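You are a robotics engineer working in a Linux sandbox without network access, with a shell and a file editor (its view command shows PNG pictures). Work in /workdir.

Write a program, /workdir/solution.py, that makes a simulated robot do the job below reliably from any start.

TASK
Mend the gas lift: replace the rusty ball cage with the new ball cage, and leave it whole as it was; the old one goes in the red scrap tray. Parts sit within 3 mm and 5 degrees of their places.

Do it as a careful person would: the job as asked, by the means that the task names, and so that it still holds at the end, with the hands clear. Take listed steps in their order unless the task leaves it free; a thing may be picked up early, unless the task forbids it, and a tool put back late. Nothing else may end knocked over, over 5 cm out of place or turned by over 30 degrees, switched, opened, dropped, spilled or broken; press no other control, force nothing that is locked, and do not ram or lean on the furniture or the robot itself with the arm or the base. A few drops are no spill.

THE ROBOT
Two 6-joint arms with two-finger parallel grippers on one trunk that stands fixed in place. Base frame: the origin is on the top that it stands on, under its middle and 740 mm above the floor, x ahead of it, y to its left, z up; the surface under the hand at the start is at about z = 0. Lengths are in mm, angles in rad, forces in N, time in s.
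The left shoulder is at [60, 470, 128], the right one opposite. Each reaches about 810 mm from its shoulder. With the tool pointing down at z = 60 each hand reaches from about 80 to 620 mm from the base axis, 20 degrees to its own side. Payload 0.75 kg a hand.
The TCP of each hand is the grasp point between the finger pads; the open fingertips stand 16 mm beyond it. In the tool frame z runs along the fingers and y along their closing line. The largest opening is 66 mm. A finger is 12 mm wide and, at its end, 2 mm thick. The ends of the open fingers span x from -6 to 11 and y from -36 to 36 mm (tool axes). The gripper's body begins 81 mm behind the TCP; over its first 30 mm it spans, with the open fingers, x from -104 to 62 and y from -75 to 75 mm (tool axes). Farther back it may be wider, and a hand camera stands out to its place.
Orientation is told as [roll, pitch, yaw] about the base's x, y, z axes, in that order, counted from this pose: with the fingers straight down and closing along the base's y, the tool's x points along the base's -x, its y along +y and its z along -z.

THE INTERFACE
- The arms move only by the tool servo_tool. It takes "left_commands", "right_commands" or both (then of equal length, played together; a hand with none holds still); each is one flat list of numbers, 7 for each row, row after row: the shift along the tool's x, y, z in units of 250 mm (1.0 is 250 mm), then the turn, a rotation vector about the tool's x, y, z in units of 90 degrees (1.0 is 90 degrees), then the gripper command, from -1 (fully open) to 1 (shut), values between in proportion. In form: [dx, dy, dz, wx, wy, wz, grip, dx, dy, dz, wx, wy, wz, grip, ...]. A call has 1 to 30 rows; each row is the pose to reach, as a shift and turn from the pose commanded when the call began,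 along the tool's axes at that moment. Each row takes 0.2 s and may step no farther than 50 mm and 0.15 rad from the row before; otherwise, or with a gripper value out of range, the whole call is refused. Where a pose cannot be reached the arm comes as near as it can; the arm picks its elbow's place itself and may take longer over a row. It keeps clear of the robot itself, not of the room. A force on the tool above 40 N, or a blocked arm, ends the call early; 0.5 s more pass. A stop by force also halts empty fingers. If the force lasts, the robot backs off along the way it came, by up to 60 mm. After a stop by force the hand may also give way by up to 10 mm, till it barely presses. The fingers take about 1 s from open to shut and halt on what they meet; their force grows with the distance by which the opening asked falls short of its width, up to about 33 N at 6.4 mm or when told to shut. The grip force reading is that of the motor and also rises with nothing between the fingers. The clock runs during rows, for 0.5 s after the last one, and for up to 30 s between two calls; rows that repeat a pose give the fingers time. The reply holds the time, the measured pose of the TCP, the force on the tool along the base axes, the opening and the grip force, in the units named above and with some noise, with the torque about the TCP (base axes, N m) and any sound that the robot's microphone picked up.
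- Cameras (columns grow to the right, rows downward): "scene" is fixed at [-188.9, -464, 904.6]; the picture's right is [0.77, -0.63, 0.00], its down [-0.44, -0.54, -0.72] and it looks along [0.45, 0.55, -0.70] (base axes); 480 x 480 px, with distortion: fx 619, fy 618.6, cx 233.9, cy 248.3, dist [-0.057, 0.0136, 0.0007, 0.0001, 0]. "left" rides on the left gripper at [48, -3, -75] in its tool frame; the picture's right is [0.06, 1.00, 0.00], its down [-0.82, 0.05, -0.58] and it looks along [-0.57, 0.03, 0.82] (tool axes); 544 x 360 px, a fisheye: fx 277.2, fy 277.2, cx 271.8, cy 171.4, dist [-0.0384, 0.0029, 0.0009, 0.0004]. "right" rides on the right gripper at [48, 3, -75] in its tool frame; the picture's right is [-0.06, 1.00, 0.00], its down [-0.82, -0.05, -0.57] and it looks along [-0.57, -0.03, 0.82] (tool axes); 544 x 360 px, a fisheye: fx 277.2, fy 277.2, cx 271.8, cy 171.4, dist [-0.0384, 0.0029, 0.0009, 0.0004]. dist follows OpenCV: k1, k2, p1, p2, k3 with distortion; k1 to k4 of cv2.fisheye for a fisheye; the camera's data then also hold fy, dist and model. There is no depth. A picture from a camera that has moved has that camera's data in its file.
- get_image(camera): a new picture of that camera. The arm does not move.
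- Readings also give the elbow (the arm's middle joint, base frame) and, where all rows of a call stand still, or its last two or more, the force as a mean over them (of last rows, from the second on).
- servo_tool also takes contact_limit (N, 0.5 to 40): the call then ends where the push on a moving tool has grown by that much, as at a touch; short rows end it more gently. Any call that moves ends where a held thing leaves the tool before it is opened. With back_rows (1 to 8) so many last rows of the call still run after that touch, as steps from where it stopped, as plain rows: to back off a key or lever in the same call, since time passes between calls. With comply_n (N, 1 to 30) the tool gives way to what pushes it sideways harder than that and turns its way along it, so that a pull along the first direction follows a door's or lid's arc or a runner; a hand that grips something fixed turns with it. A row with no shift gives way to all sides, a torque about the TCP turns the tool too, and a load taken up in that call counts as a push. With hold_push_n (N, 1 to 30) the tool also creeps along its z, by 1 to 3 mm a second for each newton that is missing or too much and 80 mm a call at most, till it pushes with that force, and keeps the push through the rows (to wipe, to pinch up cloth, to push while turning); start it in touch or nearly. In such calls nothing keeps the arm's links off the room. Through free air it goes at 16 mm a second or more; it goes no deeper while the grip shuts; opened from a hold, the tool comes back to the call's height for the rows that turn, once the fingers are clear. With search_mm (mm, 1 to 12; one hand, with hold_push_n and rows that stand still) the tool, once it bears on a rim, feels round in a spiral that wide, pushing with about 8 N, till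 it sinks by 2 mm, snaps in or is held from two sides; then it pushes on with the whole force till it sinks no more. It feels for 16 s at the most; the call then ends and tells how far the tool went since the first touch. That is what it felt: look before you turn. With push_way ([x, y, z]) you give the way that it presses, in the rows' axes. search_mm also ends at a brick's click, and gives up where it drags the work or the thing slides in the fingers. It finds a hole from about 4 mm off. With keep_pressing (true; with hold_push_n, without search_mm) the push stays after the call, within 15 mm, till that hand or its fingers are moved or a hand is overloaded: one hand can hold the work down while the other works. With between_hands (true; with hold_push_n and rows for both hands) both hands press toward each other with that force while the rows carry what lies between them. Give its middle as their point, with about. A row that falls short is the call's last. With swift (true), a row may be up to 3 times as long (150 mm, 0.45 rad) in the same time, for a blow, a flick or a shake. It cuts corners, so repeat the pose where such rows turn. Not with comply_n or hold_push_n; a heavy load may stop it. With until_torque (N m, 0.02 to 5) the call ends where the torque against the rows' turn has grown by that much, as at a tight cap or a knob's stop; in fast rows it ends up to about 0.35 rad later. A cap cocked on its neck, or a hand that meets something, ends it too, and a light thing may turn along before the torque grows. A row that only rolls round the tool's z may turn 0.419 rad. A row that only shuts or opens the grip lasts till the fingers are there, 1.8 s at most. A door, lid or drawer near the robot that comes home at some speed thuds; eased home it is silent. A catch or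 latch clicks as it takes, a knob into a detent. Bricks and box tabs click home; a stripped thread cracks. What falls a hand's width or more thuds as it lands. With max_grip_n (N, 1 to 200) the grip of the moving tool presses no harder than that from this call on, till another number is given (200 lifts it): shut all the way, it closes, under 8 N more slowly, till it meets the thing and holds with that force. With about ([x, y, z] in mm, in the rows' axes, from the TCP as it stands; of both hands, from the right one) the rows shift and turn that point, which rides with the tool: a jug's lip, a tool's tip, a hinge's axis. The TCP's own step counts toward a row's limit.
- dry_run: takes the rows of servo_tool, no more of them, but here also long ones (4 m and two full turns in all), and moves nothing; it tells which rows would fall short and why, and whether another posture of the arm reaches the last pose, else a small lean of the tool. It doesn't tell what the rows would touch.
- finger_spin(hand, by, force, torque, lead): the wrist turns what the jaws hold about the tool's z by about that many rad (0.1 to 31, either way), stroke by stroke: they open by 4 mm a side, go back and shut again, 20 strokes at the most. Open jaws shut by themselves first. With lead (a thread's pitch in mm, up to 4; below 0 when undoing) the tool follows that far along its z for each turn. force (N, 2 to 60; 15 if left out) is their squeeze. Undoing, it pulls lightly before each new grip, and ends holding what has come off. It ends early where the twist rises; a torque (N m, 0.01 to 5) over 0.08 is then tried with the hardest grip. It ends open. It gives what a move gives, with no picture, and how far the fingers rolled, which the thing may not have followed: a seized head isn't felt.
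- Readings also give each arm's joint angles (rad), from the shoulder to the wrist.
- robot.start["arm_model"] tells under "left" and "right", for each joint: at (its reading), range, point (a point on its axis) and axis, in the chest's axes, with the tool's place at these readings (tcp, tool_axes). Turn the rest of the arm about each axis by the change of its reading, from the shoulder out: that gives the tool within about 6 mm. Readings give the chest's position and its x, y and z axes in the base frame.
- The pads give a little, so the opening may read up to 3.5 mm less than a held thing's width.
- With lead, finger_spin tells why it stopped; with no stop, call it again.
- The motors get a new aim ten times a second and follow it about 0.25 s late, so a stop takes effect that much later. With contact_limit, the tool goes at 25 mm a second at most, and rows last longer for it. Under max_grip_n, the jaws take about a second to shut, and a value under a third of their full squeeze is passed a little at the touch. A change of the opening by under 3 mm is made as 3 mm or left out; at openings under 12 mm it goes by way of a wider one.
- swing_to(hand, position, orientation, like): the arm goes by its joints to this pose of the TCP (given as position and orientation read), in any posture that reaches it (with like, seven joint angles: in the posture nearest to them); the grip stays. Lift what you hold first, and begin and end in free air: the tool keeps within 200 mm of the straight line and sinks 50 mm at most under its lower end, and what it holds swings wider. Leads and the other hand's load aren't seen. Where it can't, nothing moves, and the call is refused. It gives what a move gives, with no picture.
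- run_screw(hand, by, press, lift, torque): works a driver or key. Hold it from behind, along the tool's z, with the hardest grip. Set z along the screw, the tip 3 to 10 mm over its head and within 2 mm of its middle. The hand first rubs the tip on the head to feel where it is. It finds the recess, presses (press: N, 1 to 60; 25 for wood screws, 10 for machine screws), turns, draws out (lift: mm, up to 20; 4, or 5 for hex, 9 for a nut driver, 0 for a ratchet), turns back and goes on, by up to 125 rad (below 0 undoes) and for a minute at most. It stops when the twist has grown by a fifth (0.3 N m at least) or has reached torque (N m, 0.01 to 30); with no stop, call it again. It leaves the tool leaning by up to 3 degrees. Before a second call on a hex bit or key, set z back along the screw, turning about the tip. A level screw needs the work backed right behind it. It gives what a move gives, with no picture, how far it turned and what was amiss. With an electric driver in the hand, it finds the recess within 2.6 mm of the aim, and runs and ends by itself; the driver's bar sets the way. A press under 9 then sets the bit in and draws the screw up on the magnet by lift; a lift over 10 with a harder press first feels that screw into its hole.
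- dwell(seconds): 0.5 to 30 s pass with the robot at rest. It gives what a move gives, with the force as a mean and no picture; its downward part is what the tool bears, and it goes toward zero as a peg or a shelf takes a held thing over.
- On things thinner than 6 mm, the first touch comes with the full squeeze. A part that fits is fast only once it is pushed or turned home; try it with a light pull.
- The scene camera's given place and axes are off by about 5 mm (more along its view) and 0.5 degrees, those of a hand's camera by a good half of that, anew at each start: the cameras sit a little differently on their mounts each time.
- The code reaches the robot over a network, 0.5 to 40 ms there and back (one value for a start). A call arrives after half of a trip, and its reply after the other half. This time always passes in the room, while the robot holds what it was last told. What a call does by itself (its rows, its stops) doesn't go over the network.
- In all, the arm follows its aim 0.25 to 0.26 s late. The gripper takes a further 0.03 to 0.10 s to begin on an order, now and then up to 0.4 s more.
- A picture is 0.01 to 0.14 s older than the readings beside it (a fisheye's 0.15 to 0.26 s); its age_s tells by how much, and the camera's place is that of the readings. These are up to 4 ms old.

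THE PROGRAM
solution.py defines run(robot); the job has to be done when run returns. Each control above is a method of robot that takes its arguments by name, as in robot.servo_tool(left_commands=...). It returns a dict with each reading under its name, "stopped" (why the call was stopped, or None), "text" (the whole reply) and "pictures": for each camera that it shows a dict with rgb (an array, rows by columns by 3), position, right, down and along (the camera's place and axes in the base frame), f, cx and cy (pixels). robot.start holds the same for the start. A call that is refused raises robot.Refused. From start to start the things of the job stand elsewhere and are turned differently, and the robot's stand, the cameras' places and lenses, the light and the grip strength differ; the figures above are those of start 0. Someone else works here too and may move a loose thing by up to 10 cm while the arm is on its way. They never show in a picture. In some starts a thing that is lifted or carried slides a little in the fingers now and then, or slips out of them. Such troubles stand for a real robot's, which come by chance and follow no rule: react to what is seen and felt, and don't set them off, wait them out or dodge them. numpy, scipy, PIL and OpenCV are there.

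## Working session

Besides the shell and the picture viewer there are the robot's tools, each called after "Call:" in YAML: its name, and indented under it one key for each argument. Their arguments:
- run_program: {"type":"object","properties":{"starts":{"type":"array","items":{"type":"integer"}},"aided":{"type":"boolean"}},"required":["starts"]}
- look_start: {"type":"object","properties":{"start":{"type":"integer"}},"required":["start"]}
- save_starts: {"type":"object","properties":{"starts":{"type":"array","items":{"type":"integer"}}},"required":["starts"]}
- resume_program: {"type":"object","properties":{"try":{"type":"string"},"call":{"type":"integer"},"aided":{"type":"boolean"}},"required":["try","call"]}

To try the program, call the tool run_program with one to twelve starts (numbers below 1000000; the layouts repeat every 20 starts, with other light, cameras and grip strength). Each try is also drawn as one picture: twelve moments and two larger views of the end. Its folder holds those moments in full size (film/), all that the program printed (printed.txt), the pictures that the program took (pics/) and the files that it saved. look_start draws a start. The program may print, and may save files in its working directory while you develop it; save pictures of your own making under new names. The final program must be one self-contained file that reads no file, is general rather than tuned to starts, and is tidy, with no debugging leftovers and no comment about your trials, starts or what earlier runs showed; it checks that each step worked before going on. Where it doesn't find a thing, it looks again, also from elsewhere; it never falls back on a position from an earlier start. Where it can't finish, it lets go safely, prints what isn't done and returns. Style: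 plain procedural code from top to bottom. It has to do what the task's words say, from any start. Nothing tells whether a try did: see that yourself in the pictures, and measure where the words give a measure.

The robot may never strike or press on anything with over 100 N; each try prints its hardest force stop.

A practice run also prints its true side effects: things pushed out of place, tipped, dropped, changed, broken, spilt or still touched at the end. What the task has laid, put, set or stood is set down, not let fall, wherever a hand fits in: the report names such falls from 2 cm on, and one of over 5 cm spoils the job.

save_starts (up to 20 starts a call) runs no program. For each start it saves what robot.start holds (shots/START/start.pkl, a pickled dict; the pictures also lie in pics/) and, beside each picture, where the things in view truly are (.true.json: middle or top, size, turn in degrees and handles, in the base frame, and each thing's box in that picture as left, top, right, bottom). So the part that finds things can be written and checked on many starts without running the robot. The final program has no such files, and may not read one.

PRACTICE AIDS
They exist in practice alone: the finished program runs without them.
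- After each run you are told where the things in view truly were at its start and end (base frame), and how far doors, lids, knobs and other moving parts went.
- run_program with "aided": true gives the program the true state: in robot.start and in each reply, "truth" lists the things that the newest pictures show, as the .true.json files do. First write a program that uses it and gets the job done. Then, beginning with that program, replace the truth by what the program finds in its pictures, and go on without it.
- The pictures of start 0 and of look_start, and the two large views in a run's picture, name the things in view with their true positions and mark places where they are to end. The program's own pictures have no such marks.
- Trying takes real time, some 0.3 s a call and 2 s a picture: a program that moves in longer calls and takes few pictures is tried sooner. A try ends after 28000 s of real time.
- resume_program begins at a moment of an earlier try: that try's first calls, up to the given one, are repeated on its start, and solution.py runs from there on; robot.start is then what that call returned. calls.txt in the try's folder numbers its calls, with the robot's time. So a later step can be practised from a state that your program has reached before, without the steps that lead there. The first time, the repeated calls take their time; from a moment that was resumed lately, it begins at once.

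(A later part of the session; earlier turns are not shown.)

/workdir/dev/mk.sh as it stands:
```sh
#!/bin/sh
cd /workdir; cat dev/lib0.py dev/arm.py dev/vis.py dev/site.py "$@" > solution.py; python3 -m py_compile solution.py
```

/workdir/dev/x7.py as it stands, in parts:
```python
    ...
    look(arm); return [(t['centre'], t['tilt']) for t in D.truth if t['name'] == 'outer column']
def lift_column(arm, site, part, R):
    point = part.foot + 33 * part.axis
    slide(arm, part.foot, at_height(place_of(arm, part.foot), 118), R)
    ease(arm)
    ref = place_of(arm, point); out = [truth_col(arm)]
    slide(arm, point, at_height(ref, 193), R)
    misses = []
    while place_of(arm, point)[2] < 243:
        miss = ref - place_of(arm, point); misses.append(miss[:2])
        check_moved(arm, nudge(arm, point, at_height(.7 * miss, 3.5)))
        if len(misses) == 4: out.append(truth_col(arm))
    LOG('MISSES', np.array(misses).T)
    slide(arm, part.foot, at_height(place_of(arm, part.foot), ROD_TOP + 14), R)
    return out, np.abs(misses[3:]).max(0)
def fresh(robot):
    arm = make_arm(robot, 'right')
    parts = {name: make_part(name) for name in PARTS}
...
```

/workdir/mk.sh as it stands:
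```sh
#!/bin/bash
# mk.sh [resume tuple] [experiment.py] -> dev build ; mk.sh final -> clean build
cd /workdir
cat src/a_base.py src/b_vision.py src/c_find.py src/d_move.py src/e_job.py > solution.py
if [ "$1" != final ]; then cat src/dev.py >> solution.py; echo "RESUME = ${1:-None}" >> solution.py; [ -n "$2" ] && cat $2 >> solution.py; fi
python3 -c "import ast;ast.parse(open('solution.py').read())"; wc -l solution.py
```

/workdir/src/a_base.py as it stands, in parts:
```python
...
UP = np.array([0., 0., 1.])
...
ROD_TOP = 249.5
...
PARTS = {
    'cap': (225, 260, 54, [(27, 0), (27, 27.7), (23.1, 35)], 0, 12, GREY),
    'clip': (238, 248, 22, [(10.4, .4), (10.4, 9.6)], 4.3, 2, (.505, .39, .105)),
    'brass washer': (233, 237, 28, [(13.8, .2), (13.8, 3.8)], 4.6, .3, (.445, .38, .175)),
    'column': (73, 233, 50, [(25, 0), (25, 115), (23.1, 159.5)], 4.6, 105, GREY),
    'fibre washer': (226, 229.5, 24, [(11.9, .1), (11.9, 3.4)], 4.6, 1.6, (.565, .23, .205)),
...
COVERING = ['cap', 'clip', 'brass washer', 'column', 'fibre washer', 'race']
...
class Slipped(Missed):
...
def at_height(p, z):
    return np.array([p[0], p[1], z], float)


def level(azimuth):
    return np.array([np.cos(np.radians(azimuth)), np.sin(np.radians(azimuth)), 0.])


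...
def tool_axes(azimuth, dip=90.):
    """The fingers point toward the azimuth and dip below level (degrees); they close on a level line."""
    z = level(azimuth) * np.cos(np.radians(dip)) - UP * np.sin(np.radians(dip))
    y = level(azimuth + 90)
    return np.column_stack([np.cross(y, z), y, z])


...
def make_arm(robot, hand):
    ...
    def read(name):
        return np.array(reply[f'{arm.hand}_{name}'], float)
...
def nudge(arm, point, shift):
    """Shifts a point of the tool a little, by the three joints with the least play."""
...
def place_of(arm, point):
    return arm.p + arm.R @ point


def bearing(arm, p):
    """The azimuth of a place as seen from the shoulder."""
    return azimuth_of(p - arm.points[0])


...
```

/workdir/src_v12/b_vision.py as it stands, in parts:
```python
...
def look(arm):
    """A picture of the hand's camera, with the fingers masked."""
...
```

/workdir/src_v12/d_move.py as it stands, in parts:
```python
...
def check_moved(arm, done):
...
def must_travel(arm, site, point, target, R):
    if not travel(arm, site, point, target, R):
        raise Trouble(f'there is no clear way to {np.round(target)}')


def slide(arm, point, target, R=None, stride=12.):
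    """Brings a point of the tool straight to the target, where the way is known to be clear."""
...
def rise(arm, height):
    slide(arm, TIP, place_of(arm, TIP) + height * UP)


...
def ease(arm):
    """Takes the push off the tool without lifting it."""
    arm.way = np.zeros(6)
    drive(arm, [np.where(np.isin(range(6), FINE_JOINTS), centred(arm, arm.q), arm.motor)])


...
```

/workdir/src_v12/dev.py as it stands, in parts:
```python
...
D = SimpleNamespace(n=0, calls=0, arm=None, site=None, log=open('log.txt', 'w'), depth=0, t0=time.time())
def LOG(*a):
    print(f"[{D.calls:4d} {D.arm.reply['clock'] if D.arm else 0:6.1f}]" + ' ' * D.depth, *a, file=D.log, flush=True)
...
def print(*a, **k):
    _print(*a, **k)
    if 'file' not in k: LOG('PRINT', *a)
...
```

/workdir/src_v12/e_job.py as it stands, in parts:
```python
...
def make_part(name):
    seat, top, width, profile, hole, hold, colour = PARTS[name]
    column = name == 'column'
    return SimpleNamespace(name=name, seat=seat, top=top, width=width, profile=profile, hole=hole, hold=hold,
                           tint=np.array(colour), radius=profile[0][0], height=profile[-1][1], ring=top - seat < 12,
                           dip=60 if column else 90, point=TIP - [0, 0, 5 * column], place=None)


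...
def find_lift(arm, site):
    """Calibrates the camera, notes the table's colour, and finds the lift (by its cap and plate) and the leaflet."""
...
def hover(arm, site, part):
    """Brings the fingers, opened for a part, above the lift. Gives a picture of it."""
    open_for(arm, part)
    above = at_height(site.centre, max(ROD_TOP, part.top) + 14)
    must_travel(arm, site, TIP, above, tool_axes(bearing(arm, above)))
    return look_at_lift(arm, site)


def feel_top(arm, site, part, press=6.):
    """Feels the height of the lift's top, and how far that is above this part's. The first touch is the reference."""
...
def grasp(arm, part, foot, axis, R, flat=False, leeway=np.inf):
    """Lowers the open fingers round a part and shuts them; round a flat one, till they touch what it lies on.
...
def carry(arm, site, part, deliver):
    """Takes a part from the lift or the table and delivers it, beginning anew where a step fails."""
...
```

```bash
cd /workdir; cat dev/x6.py; cat runs/061_start177/printed.txt; cat dev/pv.py; grep -n "look p" runs/062_start170/log.txt | tail -8; grep -n "look p" runs/062_start173/log.txt | sed -n 8,20p
```

```text
def take_column(arm, site):
    part = site.parts['column']
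    hover(arm, site, part)
    height, excess = feel_top(arm, site, part)
    foot = at_height(site.centre, height - part.top + part.seat)
    R = tool_axes(bearing(arm, foot), part.dip)
    rise(arm, 30)
    slide(arm, part.point, at_height(foot, ROD_TOP + 20), R)
    grasp(arm, part, foot, UP, R)
    return part, R
def experiment(arm, site):
    part, R = take_column(arm, site)
    base = place_of(arm, part.foot)
    for H in (8, 30, 50, 70, 90, 110, 130, 150):
        slide(arm, part.foot, base + H * UP, R)
        f = arm.force.copy(); m = place_of(arm, part.foot) - base
        ok = all(pass_narrow(arm, site, R, *n) for n in [(161, 143, 0)] * (H > 80) + [(102, 66, 105)]) if H > 20 else descend(arm, part.foot, base - 8 * UP, 7)
        print(H, 'top', m, 'F', f, ok, 'seat', place_of(arm, part.foot) - base)
        if place_of(arm, part.foot)[2] - base[2] > 8: break
8 top [-1.8 -2.8  6.6] F [-2.2 -3.4 -6.6] True seat [ 0.6  1.7 -0.1]
30 top [-0.3 -1.6 28.8] F [-3.2 -5.8 -9.4] True seat [2.0 3.2 0.0]
50 top [ 0.3 -2.0 48.9] F [-2.5 -4.9 -9.8] True seat [ 1.6  3.2 -0.2]
70 top [ 0.5 -1.0 70.4] F [-2.8 -4.1 -9.3] True seat [ 2.2  5.1 -0.2]
90 top [-0.4  0.1 92.2] F [-3.5 -7.1 -8.8] True seat [1.8 4.3 0.1]
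110 top [ -0.7  -0.8 109.6] F [ -2.7  -4.7 -10.3] True seat [ 2.1  4.2 -0.1]
130 top [ -0.7  -3.3 128.0] F [-1.2 -3.9 -9.9] False seat [ 1.4  1.1 24.4]
#!/usr/bin/env python3
# pv.py run cols scale crop|- n n n ... : montage of pNNN.pkl pictures -> v/out.png
import sys,pickle,cv2,numpy as np
run,cols,sc,crop=sys.argv[1:5]; cols=int(cols); sc=float(sc); ims=[]
for n in sys.argv[5:]:
    r=run
    if ':' in n: r,n=n.split(':')
    im=pickle.load(open(f'/workdir/runs/{r}/p{int(n):03d}.pkl','rb'))[0]['rgb'][...,::-1].copy()
    if crop!='-': x0,y0,x1,y1=map(int,crop.split(',')); im=im[y0:y1,x0:x1]
    im=cv2.resize(im,None,fx=sc,fy=sc,interpolation=cv2.INTER_CUBIC if sc>1 else cv2.INTER_AREA)
    cv2.putText(im,n,(4,14),0,.5,(0,255,255),1); ims.append(im)
while len(ims)%cols: ims.append(ims[0]*0)
cv2.imwrite('/workdir/v/out.png',np.vstack([np.hstack(ims[i:i+cols]) for i in range(0,len(ims),cols)]))
121:[  77   88.2] look p008 tip [ 282.0 -157.9  269.5] w 41.1 
148:[  97  109.2] look p009 tip [ 271.2 -337.6  109.2] w 26.3 [('brass', [274.0, -339.0, 112.0], 0)]
168:[ 112  127.9] look p010 tip [ 281.6 -156.4  267.1] w 63.3 
188:[ 128  146.1] look p011 tip [ 286.2 -153.4  185.7] w 63.3 
203:[ 139  155.3] look p012 tip [ 285.8 -152.0  215.8] w 49.2 [('outer', [287.0, -156.0, 196.0], 1), ('colum', [311.0, -472.0, 18.0], 0)]
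209:[ 145  160.1] look p013 tip [ 285.5 -153.0  273.0] w 49.2 [('outer', [287.0, -157.0, 253.0], 1), ('colum', [311.0, -472.0, 18.0], 0)]
224:[ 158  170.0] look p014 tip [ 283.7 -151.4  363.7] w 49.2 [('outer', [285.0, -155.0, 343.0], 1), ('colum', [311.0, -472.0, 18.0], 0)]
228:[ 160  172.8] look p015 tip [ 312.3 -307.2  371.4] w 49.2 [('outer', [313.0, -312.0, 351.0], 1), ('colum', [311.0, -472.0, 18.0], 0)]
110:[  76   86.7] look p008 tip [ 291.7 -155.6  269.8] w 41.5 
136:[  95  106.6] look p009 tip [ 272.5 -337.4  110.2] w 26.2 [('brass', [267.0, -340.0, 112.0], 0)]
155:[ 109  123.3] look p010 tip [ 290.3 -154.8  268.2] w 63.2 
173:[ 123  139.8] look p011 tip [ 293.3 -152.2  185.0] w 62.9 
190:[ 136  150.8] look p012 tip [ 292.1 -152.7  213.7] w 49.0 [('outer', [286.0, -157.0, 194.0], 0), ('colum', [302.0, -472.0, 18.0], 0)]
196:[ 142  155.7] look p013 tip [ 291.7 -153.0  268.9] w 49.0 [('outer', [286.0, -157.0, 249.0], 1), ('colum', [302.0, -472.0, 18.0], 0)]
212:[ 156  166.7] look p014 tip [ 292.7 -152.3  359.1] w 49.0 [('outer', [287.0, -157.0, 340.0], 1), ('colum', [302.0, -472.0, 18.0], 0)]
216:[ 158  169.5] look p015 tip [ 315.9 -307.4  370.7] w 49.0 [('outer', [310.0, -312.0, 351.0], 2), ('colum', [302.0, -472.0, 18.0], 0)]
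222:[ 160  173.6] look p016 tip [ 291.0 -151.0  397.2] w 49.0 [('outer', [285.0, -156.0, 378.0], 1), ('colum', [302.0, -472.0, 18.0], 0)]
274:[ 204  213.7] look p017 tip [ 291.3 -154.3  268.7] w 63.2 
293:[ 219  231.6] look p018 tip [ 293.0 -152.5  185.9] w 63.2 
307:[ 229  240.2] look p019 tip [ 293.9 -150.2  216.6] w 47.9 [('outer', [288.0, -156.0, 195.0], 1), ('colum', [302.0, -472.0, 18.0], 0)]
313:[ 235  245.3] look p020 tip [ 293.5 -151.0  271.7] w 47.9 [('outer', [288.0, -156.0, 250.0], 0), ('colum', [302.0, -472.0, 18.0], 0)]
```

```bash
cd /workdir; python3 dev/pv.py 062_start170 4 1.6 160,0,400,240 11 12 13 14 062_start173:11 062_start173:12 062_start173:13 062_start173:14 062_start161:11 062_start161:12 062_start161:13 062_start161:14; grep -A30 "grip 0" runs/062_start170/log.txt | tail -32 | cut -c1-170
```

```text
--
[ 136  152.7] grip 0 -> 49.6 tip [ 286.0 -152.5  173.1] F [2.4 2.9 5.4]
[ 136  152.7] GRASPED column w 49.6 tip-foot [  0.4   0.9 104.5]
[ 137  154.6] slide [ 284.5 -154.6  118.0] miss [-1.1 -3.1 -2.8] F [-1.2 -2.7 -7.5]
[ 138  155.3] ease tip [ 285.8 -152.0  215.8] F [ 0.8  2.3 -3.0]
[ 139  155.3] look p012 tip [ 285.8 -152.0  215.8] w 49.2 [('outer', [287.0, -156.0, 196.0], 1), ('colum', [311.0, -472.0, 18.0], 0)]
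[ 140  157.2] slide [ 283.1 -156.2  193.0] miss [-0.9 -0.4 -2.5] F [-2.5 -1.4 -7.2]
[ 141  157.9]   nudge [0.7 0.3 3.5] -> [ 283.1 -156.3  193.6] F [-1.1 -2.9 -9.0] w 49.2
[ 142  158.6]   nudge [-0.0  0.1  3.5] -> [ 283.2 -156.6  197.5] F [-1.4 -3.7 -7.5] w 49.2
[ 143  159.3]   nudge [-0.1  0.3  3.5] -> [ 282.3 -156.1  201.6] F [ -0.9  -2.3 -10.3] w 49.2
[ 144  160.1]   nudge [ 0.5 -0.1  3.5] -> [ 283.3 -156.7  205.7] F [-2.4 -2.6 -8.6] w 49.2
[ 145  160.1] look p013 tip [ 285.5 -153.0  273.0] w 49.2 [('outer', [287.0, -157.0, 253.0], 1), ('colum', [311.0, -472.0, 18.0], 0)]
[ 146  160.8]   nudge [-0.1  0.4  3.5] -> [ 283.6 -156.2  207.9] F [-0.5 -2.3 -9.0] w 49.2
[ 147  161.5]   nudge [-0.4  0.0  3.5] -> [ 282.9 -155.5  212.3] F [-2.7 -3.9 -8.1] w 49.2
[ 148  162.2]   nudge [ 0.2 -0.5  3.5] -> [ 282.8 -156.3  215.0] F [-2.3 -1.3 -9.7] w 49.2
[ 149  162.9]   nudge [0.2 0.1 3.5] -> [ 283.4 -156.0  220.2] F [ -3.6  -3.0 -10.0] w 49.2
[ 150  163.6]   nudge [-0.2 -0.2  3.5] -> [ 283.3 -156.0  223.9] F [-2.6 -4.1 -8.8] w 49.2
[ 151  164.3]   nudge [-0.2 -0.1  3.5] -> [ 282.9 -156.2  228.3] F [-3.3 -4.4 -8.9] w 49.2
[ 152  165.1]   nudge [0.1 0.0 3.5] -> [ 283.9 -157.3  231.3] F [-1.3 -4.0 -9.4] w 49.2
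[ 153  165.8]   nudge [-0.6  0.8  3.5] -> [ 282.9 -156.2  235.2] F [-1.7 -3.6 -9.6] w 49.2
[ 154  166.5]   nudge [ 0.1 -0.0  3.5] -> [ 282.5 -156.1  235.9] F [-1.1  0.1 -6.4] w 49.2
[ 155  167.2]   nudge [ 0.4 -0.1  3.5] -> [ 283.0 -155.6  240.3] F [-3.1 -2.6 -9.3] w 49.2
[ 156  167.9]   nudge [ 0.0 -0.4  3.5] -> [ 282.6 -156.2  243.3] F [-2.3 -2.2 -9.3] w 49.2
[ 156  167.9] MISSES [[ 0.9 -0.0 -0.1  0.7 -0.2 -0.5  0.2  0.3 -0.3 -0.2  0.2 -0.8  0.2  0.6  0.1]
 [ 0.4  0.1  0.4 -0.1  0.5  0.0 -0.7  0.1 -0.2 -0.2  0.0  1.1 -0.0 -0.1 -0.6]]
[ 157  170.0] slide [ 282.5 -156.3  263.5] miss [-2.0  0.5 -0.1] F [ -3.4  -2.5 -11.8]
[ 158  170.0] look p014 tip [ 283.7 -151.4  363.7] w 49.2 [('outer', [285.0, -155.0, 343.0], 1), ('colum', [311.0, -472.0, 18.0], 0)]
[ 158  170.0] fit_part column 0.90 [ 282.6 -153.1  264.2] d [2.0 2.7 0.8] tilt [-0.2 -0.3]
[ 158  170.0] load column [ 53.6   0.1 101.5] [-28.0  -0.1]
[ 159  172.8] travel True [ 309.9 -308.9  271.5] miss [2.1 0.4 0.4] [-0.1 -0.4  0.3] sag [-5.5 -4.9  1.2 11.3 -7.6 -3.0]
[ 160  172.8] look p015 tip [ 312.3 -307.2  371.4] w 49.2 [('outer', [313.0, -312.0, 351.0], 1), ('colum', [311.0, -472.0, 18.0], 0)]
[ 160  172.8] fit_lift 0.53 moves tip by [-0.6  0.3 -0.3] off [-0.2 -0.3  0.5  1.4  0.3 -1.3] [ 283.7 -155.4]
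```

View /workdir/v/out.png

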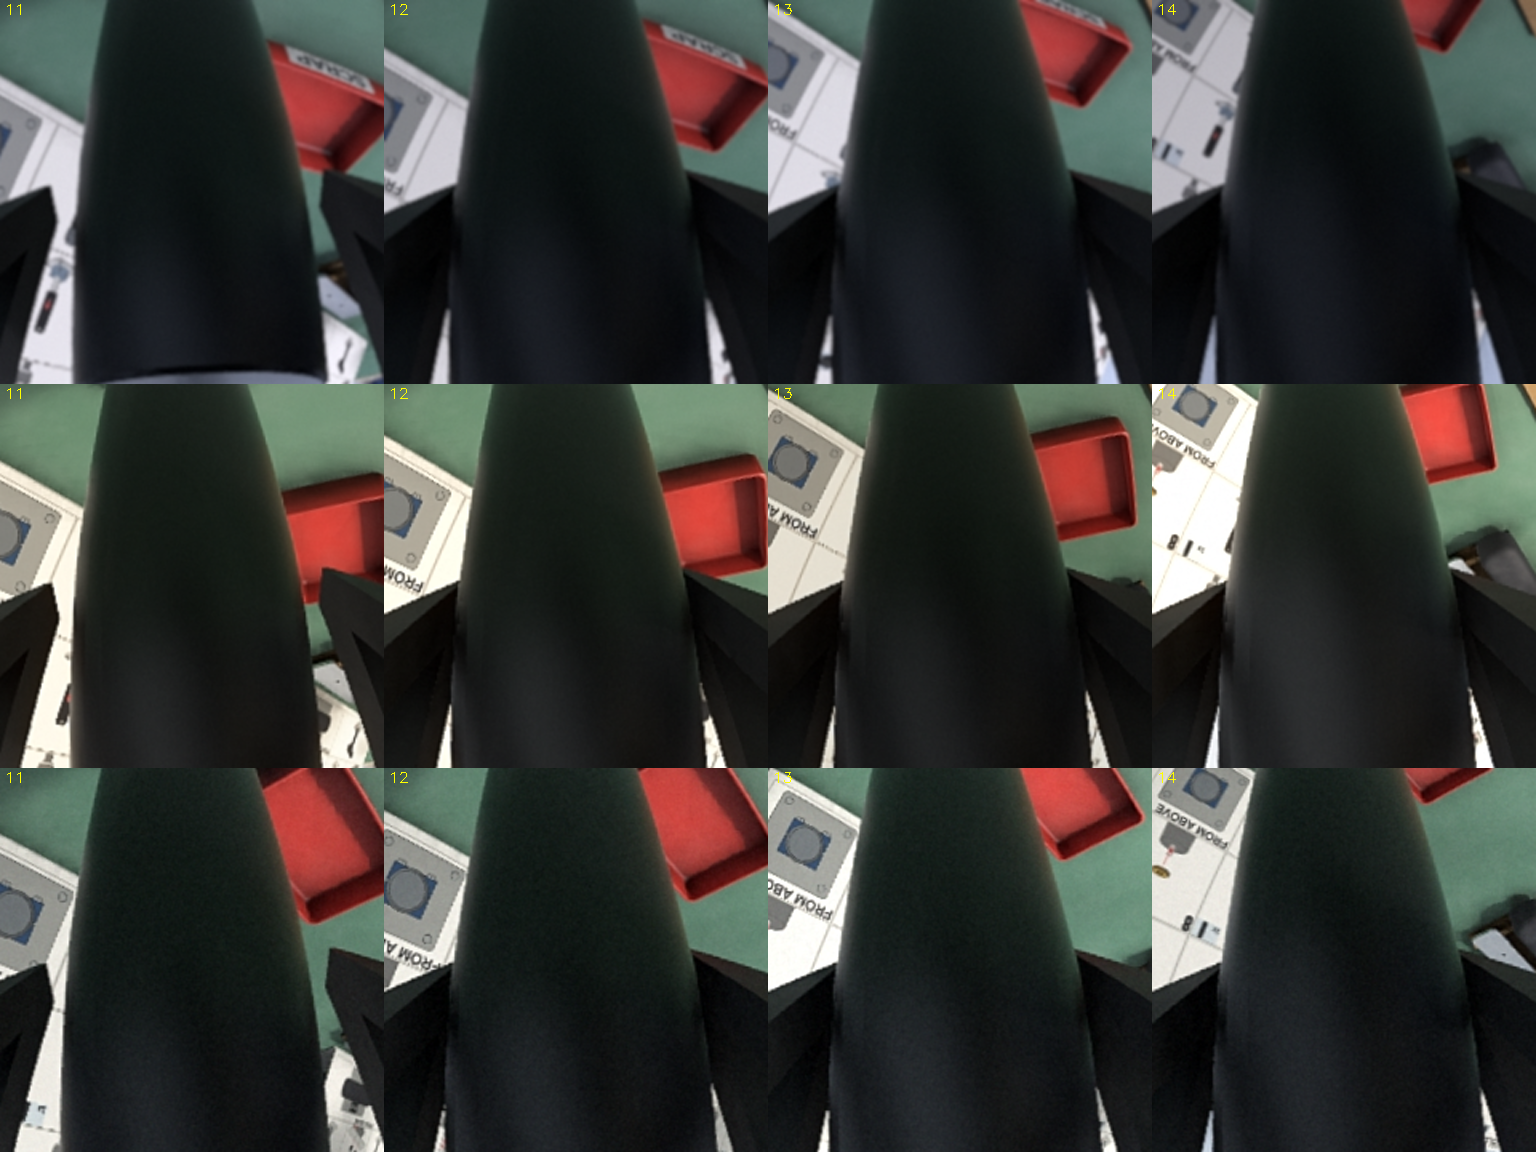

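```bash
cd /workdir; python3 dev/pv.py 062_start170 4 1.6 160,200,400,360 11 12 13 14 062_start173:11 062_start173:12 062_start173:13 062_start173:14 062_start161:11 062_start161:12 062_start161:13 062_start161:14 062_start2:11 062_start2:12 062_start2:13 062_start2:14
```

```text
(no output)
```

View /workdir/v/out.png

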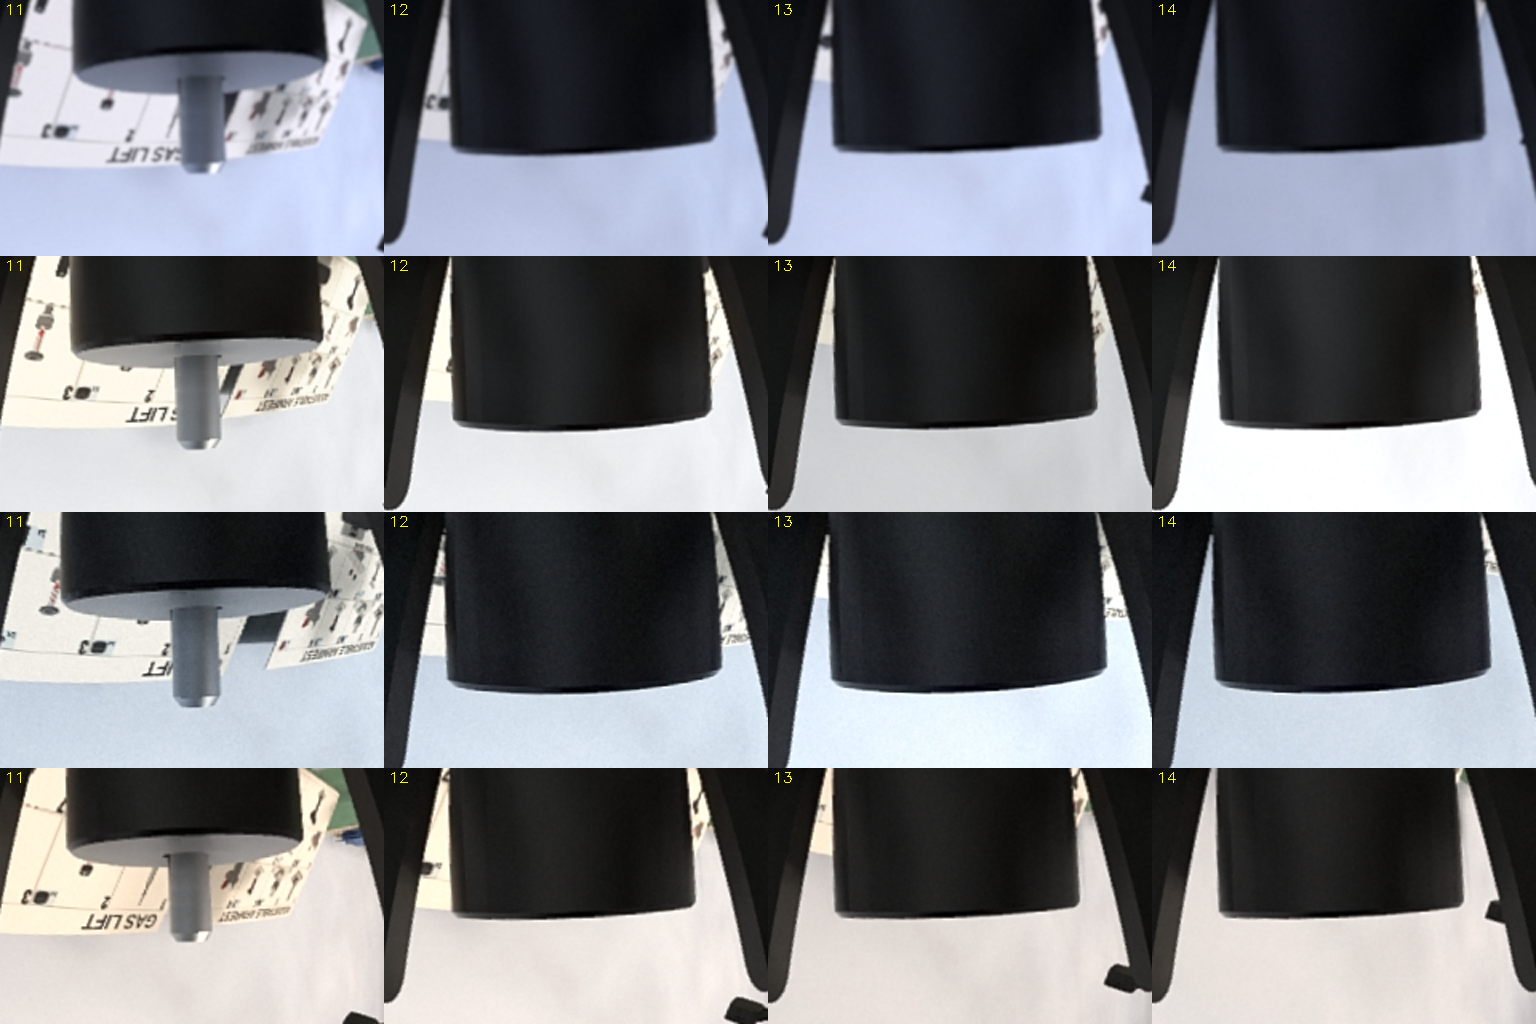

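```bash
cd /workdir; ls dev; for f in dev/x3.py dev/x4.py dev/x5.py; do echo "## $f"; cat $f; done; for r in 057 058 059 060; do ls runs/${r}_start177/pics | head -20 | tr '\n' ' '; echo; done
```

```text
arm.py
dl.py
dl2.py
drop.py
drop2.py
drops.py
e1.py
e10.py
e11.py
e12.py
e13.py
e2.py
e3.py
e4.py
e5.py
e6.py
e7.py
e8.py
e9.py
e_edge.py
exp170.py
geo.py
geo2.py
geo3.py
kin.py
leaf.pkl
lib0.py
mk.sh
mont.py
o2.py
off.py
out_test.py
plate_dbg.py
plate_test.py
plate_test2.py
plot.py
pv.py
site.py
sm.sh
tr.py
vis.py
x1.py
x2.py
x3.py
x4.py
x5.py
x6.py
x7.py
## dev/x3.py
def experiment(arm, site):
    robot = arm.robot
    def say(tag, r):
        print(tag, r['clock'], 'w', r['right_gripper_width'], 'gf', r['right_gripper_force'], r['right_position'], [l for l in r['text'].split('\n') if 'heard' in l])
    say('dwell', robot.dwell(seconds=10))
    for opening in (20, 36, 42, 45, 48, 51, 54, 57, 63):
        say(opening, robot.servo_tool(right_commands=[0, 0, 0, 0, 0, 0, 1 - 2 * opening / 66] * 6))
    say('dwell', robot.dwell(seconds=3))
## dev/x4.py
def experiment(arm, site):
    robot, part = arm.robot, arm.held
    def say(tag):
        r = robot.get_image(camera='scene'); r2 = robot.get_image(camera='right')
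        print(tag, D.calls, [l for l in arm.reply['text'].split('\n') if 'heard' in l], [(t['name'], t['centre'], t['tilt']) for t in r['truth'] + r2['truth'] if 'fibre' in t['name'] or 'outer' in t['name']])
    spot = around_shoulder(arm, 420, 10, 60); R = tool_axes(10, 60)
    must_travel(arm, site, part.foot, spot, R); say('there')
    p = place_of(arm, part.point)
    for way in ([0, 30, 0], [25, 0, 0], [0, 0, 25]):
        rows = []
        for s in (1, -1, 1, -1, 1, -1, 0, 0): rows += [*(np.array(way) * s / 250), 0, 0, 0, 1]
        arm.reply = robot.servo_tool(right_commands=[float(x) for x in rows], swift=True); say(f'shake {way}')
    slide(arm, part.foot, at_height(spot, 14), upright(arm, R))
    for k in range(3):
        rows = []
        for z in (-16 - 2 * k, -16 - 2 * k, 0, 0): rows += [*(arm.R.T @ UP * z / 250), 0, 0, 0, 1]
        arm.reply = robot.servo_tool(right_commands=[float(x) for x in rows]); say('tap'); print(arm.reply['stopped'], arm.reply['right_position'])
    take_reading(arm, arm.reply); arm.motor = arm.q
    rise(arm, 60); say('up')
## dev/x5.py
def experiment(arm, site):
    robot, part = arm.robot, arm.held
    rpy = lambda R: [float(x) for x in Rotation.from_matrix(R @ HOME_AXES).as_euler('xyz')]
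    az = 60
    P = around_shoulder(arm, 450, az, 430); R = tool_axes(az, -28)
    slide(arm, part.point, at_height(place_of(arm, part.point), 400))
    slide(arm, part.point, P, tool_axes(az, 40), 30); slide(arm, part.point, P, R, 30)
    def col():
        r = robot.get_image(camera='left'); r2 = robot.get_image(camera='right')
        return [t for t in r['truth'] + r2['truth'] if 'fibre' in t['name'] or 'outer' in t['name']]
    c = col(); print(c); C = np.array(c[0]['centre'])
    RL = tool_axes(az + 180, -15)
    for dy, dz in ((0, 0), (15, 0), (-15, 0), (0, 15), (0, -15)):
        eye = C + 240 * level(az) + dy * level(az + 90) + dz * UP
        try: robot.swing_to(hand='left', position=[float(x) for x in eye - RL @ [48, -3, -75]], orientation=rpy(RL))
        except robot.Refused as e: print(e)
        print(dy, dz, col())
167_right.json 167_right.png 170_scene.json 170_scene.png 171_right.json 171_right.png 173_scene.json 173_scene.png 174_right.json 174_right.png 176_scene.json 176_scene.png 177_right.json 177_right.png 
168_right.json 168_right.png 170_scene.json 170_scene.png 171_right.json 171_right.png 173_scene.json 173_scene.png 174_right.json 174_right.png 176_scene.json 176_scene.png 177_right.json 177_right.png 179_scene.json 179_scene.png 180_right.json 180_right.png 183_scene.json 183_scene.png 
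168_right.json 168_right.png 
168_right.json 168_right.png 172_left.json 172_left.png 173_right.json 173_right.png 175_left.json 175_left.png 176_right.json 176_right.png 178_left.json 178_left.png 179_right.json 179_right.png 181_left.json 181_left.png 182_right.json 182_right.png 184_left.json 184_left.png 
```

```bash
cd /workdir; cat runs/060_start177/printed.txt | cut -c1-400; python3 - <<'E'
import cv2,numpy as np
ims=[cv2.imread(f'/workdir/runs/060_start177/pics/{n}_left.png') for n in (172,175,178,181)]
cv2.imwrite('/workdir/v/out.png',np.vstack([np.hstack(ims[:2]),np.hstack(ims[2:])]))
E
```

```text
[{'name': 'fibre washer', 'centre': [356.0, 5.0, 2.0], 'size': [24.0, 24.0, 4.0], 'yaw': -11.0, 'tilt': 180, 'foot_top_z': [0.0, 4.0]}, {'name': 'outer column', 'centre': [282.0, -60.0, 408.0], 'size': [50.0, 50.0, 160.0], 'yaw': -72.0, 'tilt': 22, 'foot_top_z': [321.0, 496.0]}, {'name': 'fibre washer', 'centre': [356.0, 5.0, 2.0], 'size': [24.0, 24.0, 4.0], 'yaw': -11.0, 'tilt': 180, 'foot_top_z'
it found no way there; nothing moved
0 0 [{'name': 'fibre washer', 'centre': [356.0, 5.0, 2.0], 'size': [24.0, 24.0, 4.0], 'yaw': -11.0, 'tilt': 180, 'foot_top_z': [0.0, 4.0]}, {'name': 'outer column', 'centre': [283.0, -60.0, 408.0], 'size': [50.0, 50.0, 160.0], 'yaw': -72.0, 'tilt': 22, 'foot_top_z': [321.0, 496.0]}, {'name': 'fibre washer', 'centre': [356.0, 5.0, 2.0], 'size': [24.0, 24.0, 4.0], 'yaw': -11.0, 'tilt': 180, 'foot_to
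it found no way there; nothing moved
15 0 [{'name': 'fibre washer', 'centre': [356.0, 5.0, 2.0], 'size': [24.0, 24.0, 4.0], 'yaw': -11.0, 'tilt': 180, 'foot_top_z': [0.0, 4.0]}, {'name': 'outer column', 'centre': [284.0, -60.0, 408.0], 'size': [50.0, 50.0, 160.0], 'yaw': -72.0, 'tilt': 22, 'foot_top_z': [321.0, 496.0]}, {'name': 'fibre washer', 'centre': [356.0, 5.0, 2.0], 'size': [24.0, 24.0, 4.0], 'yaw': -11.0, 'tilt': 180, 'foot_t
it found no way there; nothing moved
-15 0 [{'name': 'fibre washer', 'centre': [356.0, 5.0, 2.0], 'size': [24.0, 24.0, 4.0], 'yaw': -11.0, 'tilt': 180, 'foot_top_z': [0.0, 4.0]}, {'name': 'outer column', 'centre': [284.0, -60.0, 408.0], 'size': [50.0, 50.0, 160.0], 'yaw': -72.0, 'tilt': 22, 'foot_top_z': [321.0, 496.0]}, {'name': 'fibre washer', 'centre': [356.0, 5.0, 2.0], 'size': [24.0, 24.0, 4.0], 'yaw': -11.0, 'tilt': 180, 'foot_
it found no way there; nothing moved
0 15 [{'name': 'fibre washer', 'centre': [356.0, 5.0, 2.0], 'size': [24.0, 24.0, 4.0], 'yaw': -11.0, 'tilt': 180, 'foot_top_z': [0.0, 4.0]}, {'name': 'outer column', 'centre': [284.0, -60.0, 408.0], 'size': [50.0, 50.0, 160.0], 'yaw': -73.0, 'tilt': 22, 'foot_top_z': [321.0, 496.0]}, {'name': 'fibre washer', 'centre': [356.0, 5.0, 2.0], 'size': [24.0, 24.0, 4.0], 'yaw': -11.0, 'tilt': 180, 'foot_t
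it found no way there; nothing moved
0 -15 [{'name': 'fibre washer', 'centre': [356.0, 5.0, 2.0], 'size': [24.0, 24.0, 4.0], 'yaw': -11.0, 'tilt': 180, 'foot_top_z': [0.0, 4.0]}, {'name': 'outer column', 'centre': [284.0, -61.0, 408.0], 'size': [50.0, 50.0, 160.0], 'yaw': -73.0, 'tilt': 22, 'foot_top_z': [321.0, 496.0]}, {'name': 'fibre washer', 'centre': [356.0, 5.0, 2.0], 'size': [24.0, 24.0, 4.0], 'yaw': -11.0, 'tilt': 180, 'foot_
```

View /workdir/v/out.png

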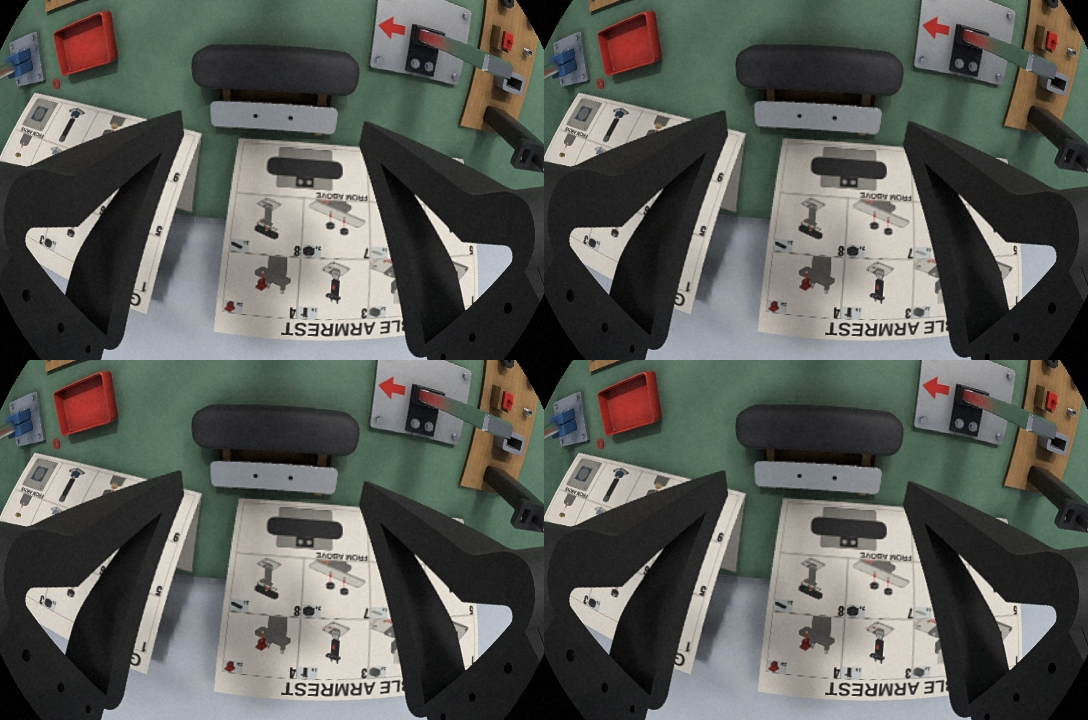

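```bash
cd /workdir
cat > dev/x8.py <<'E'
def play(arm, part, side, ref):
    out = []
    for sign in (1, -1):
        owed = 0
        for k in range(16):
            before = place_of(arm, part.foot)
            nudge(arm, part.foot, sign * 1.2 * side)
            owed += 1.2 - sign * (place_of(arm, part.foot) - before) @ side
            if abs(arm.force @ side) > 7: break
        out += [(place_of(arm, part.foot) - ref) @ side, arm.force @ side]
        ease(arm)
        for k in range(4):
            miss = at_height(ref - place_of(arm, part.foot), 0)
            if np.linalg.norm(miss) < .5: break
            nudge(arm, part.foot, miss)
    return np.array(out)
def fresh(robot):
    arm = make_arm(robot, 'right')
    parts = {name: make_part(name) for name in PARTS}
    site = SimpleNamespace(parts=parts, stack=[parts[name] for name in ['rusty cage'] + COVERING[::-1]], centre=None, offset=arm.offset, touch=None)
    find_lift(arm, site)
    for name in COVERING[:3]: carry(arm, site, parts[name], park)
    part = parts['column']
    hover(arm, site, part)
    height, excess = feel_top(arm, site, part)
    foot = at_height(site.centre, height - part.top + part.seat); az = bearing(arm, foot)
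    R = tool_axes(az, part.dip)
    rise(arm, 30)
    slide(arm, part.point, at_height(foot, ROD_TOP + 20), R)
    grasp(arm, part, foot, UP, R)
    slide(arm, part.foot, at_height(place_of(arm, part.foot), 118), R)
    ease(arm)
    ref = place_of(arm, part.foot)
    for z in [118, 135, 146, 154, 160, 166, 172, 178, 184, 190, 196, 204]:
        while place_of(arm, part.foot)[2] < z - 1:
            miss = at_height(ref, z) - place_of(arm, part.foot)
            nudge(arm, part.foot, at_height(.7 * miss, min(miss[2], 3.5)))
        print(round(place_of(arm, part.foot)[2]), play(arm, part, level(az + 90), ref))
    slide(arm, part.foot, at_height(place_of(arm, part.foot), ROD_TOP + 14), R)
    site.stack.remove(part)
    above = at_height(site.centre, ROD_TOP + 22)
    must_travel(arm, site, part.foot, above - 110 * (level(az) + level(az + 90)), R)
    look(arm)
    print('LIFT', [(t['centre'][2], t['tilt']) for t in D.truth if t['name'] == 'fibre washer'])
E
./mk.sh None dev/x8.py
```

```text
1492 solution.py
```

Call:
run_program:
  starts: [170,2]
  aided: true

```text
start 170: the program ran to its end; ended at 487 s after 598 calls; force stops 0; side effects: lift column is still touched; picture: runs/063_start170/film.png
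truly, at the start (base frame, mm): new ball cage middle [167.0, 12.0, 22.0], turned -90.0 degrees; outer column middle [287.0, -157.0, 153.0], turned -90.0 degrees; column end cap middle [287.0, -157.0, 243.0], turned -90.0 degrees; red scrap tray top [304.0, 9.0, 4.0], turned -57.0 degrees; arm pad middle [342.0, 378.0, 37.0], turned -90.0 degrees; pad plate middle [420.0, 378.0, 21.0], turned -90.0 degrees; armrest leaflet middle [566.0, 533.0, 133.0], turned -90.0 degrees; armrest column middle [367.0, 764.0, 105.0], turned -90.0 degrees; height trigger middle [227.0, 738.0, 31.0], turned -90.0 degrees; post collar middle [292.0, 778.0, 24.0], turned -90.0 degrees
truly, at the end (base frame, mm): rubber bumper middle [287.0, -157.0, 206.0], turned -99.0 degrees; bearing race middle [287.0, -157.0, 214.0], turned -99.0 degrees; new ball cage middle [167.0, 12.0, 22.0], turned -90.0 degrees; bearing race middle [287.0, -157.0, 224.0], turned -101.0 degrees; fibre washer middle [287.0, -157.0, 228.0], turned -101.0 degrees; outer column middle [314.0, -310.0, 343.0], turned -81.0 degrees; brass washer middle [275.0, -340.0, 2.0], turned -114.0 degrees; retaining clip middle [301.0, -395.0, 5.0], turned -131.0 degrees; rusty ball cage middle [287.0, -157.0, 219.0], turned -99.0 degrees; red scrap tray top [304.0, 9.0, 4.0], turned -57.0 degrees; arm pad middle [342.0, 378.0, 37.0], turned -90.0 degrees; pad plate middle [420.0, 378.0, 21.0], turned -90.0 degrees; armrest leaflet middle [566.0, 533.0, 133.0], turned -90.0 degrees; armrest column middle [367.0, 764.0, 105.0], turned -90.0 degrees; height trigger middle [227.0, 738.0, 31.0], turned -90.0 degrees; post collar middle [292.0, 778.0, 24.0], turned -90.0 degrees
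118 [ 1.9 -7.5 -0.5  7.0]
136 [ 5.9 -7.0 -0.8  7.4]
148 [ 3.4 -7.1 -2.6  7.2]
155 [ 2.5 -7.9 -3.2  8.6]
160 [ 1.2 -7.5 -0.9  8.8]
165 [ 1.3 -7.7 -1.4  7.3]
174 [ 1.7 -7.8 -1.6  7.4]
178 [ 1.5 -7.3 -1.7  7.2]
184 [ 1.7 -7.1 -1.3  7.1]
190 [ 1.7 -7.4 -1.6  8.3]
196 [ 3.4 -7.1 -2.6  7.3]
204 [ 4.5 -7.3 -2.8  7.1]
LIFT [(228.0, 0)]

start 2: the program ran to its end; ended at 496 s after 603 calls; force stops 0; side effects: lift column is still touched; picture: runs/063_start2/film.png
truly, at the start (base frame, mm): new ball cage middle [167.0, 83.0, 22.0], turned -90.0 degrees; outer column middle [287.0, -87.0, 153.0], turned -90.0 degrees; column end cap middle [287.0, -86.0, 243.0], turned -90.0 degrees; red scrap tray top [287.0, 102.0, 4.0], turned -59.0 degrees; arm pad middle [342.0, 449.0, 37.0], turned -90.0 degrees; pad plate middle [420.0, 449.0, 21.0], turned -90.0 degrees; armrest leaflet middle [566.0, 604.0, 133.0], turned -90.0 degrees; armrest column middle [367.0, 835.0, 105.0], turned -90.0 degrees
truly, at the end (base frame, mm): rubber bumper middle [288.0, -87.0, 206.0], turned -99.0 degrees; bearing race middle [288.0, -87.0, 214.0], turned -99.0 degrees; new ball cage middle [167.0, 83.0, 22.0], turned -90.0 degrees; bearing race middle [288.0, -86.0, 224.0], turned -102.0 degrees; fibre washer middle [286.0, -80.0, 237.0], turned -154.0 degrees; outer column middle [325.0, -231.0, 345.0], turned -88.0 degrees; brass washer middle [267.0, -336.0, 2.0], turned -127.0 degrees; column end cap middle [304.0, -469.0, 18.0], turned -148.0 degrees; rusty ball cage middle [288.0, -86.0, 219.0], turned -99.0 degrees; red scrap tray top [287.0, 102.0, 4.0], turned -59.0 degrees; arm pad middle [342.0, 449.0, 37.0], turned -90.0 degrees; pad plate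 middle [420.0, 449.0, 21.0], turned -90.0 degrees; armrest leaflet middle [566.0, 604.0, 133.0], turned -90.0 degrees; armrest column middle [367.0, 835.0, 105.0], turned -90.0 degrees
117 [-0.8 -7.0 -1.5  4.2]
135 [ 0.3 -7.4 -1.7  4.0]
146 [ 2.2 -7.5 -3.6  7.4]
153 [ 0.3 -8.0 -2.7  5.1]
163 [ 0.2 -7.5 -1.6  6.2]
165 [ 0.2 -7.1 -2.2  5.3]
173 [ 0.4 -7.2 -2.4  4.3]
178 [ 0.7 -8.2 -2.1  5.9]
184 [ 0.4 -7.7 -2.0  6.3]
189 [ 1.0 -7.2 -2.4  5.9]
196 [ 1.5 -7.0 -2.2  5.3]
204 [ 1.9 -8.0 -3.1  7.5]
LIFT [(237.0, 90)]
```

```bash
cd /workdir
python3 - <<'E'
s=open('/workdir/dev/x7.py').read()
head='''def lift_column(arm, site, part, R):
    bush = part.foot + 56 * part.axis
    slide(arm, part.foot, at_height(place_of(arm, part.foot), 110), R)
    ease(arm)
    axis = place_of(arm, bush)
    slide(arm, bush, at_height(axis, 204), R)
    misses = []
    for step in range(24):
        miss = axis + 1.5 * level(137 * step) - place_of(arm, bush)
        misses.append(np.r_[(place_of(arm, bush) - axis)[:2], place_of(arm, bush)[2], arm.force])
        if place_of(arm, bush)[2] > 254: break
        check_moved(arm, nudge(arm, bush, at_height(miss, 3.5)))
    LOG('MISSES', np.array(misses).T)
    slide(arm, part.foot, at_height(place_of(arm, part.foot), ROD_TOP + 14), R)
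    return step, np.mean(misses, 0)[[0, 1, 3, 4]]
'''
open('/workdir/dev/x9.py','w').write(head+s[s.index('def fresh'):])
E
./mk.sh None dev/x9.py
```

```text
1494 solution.py
```

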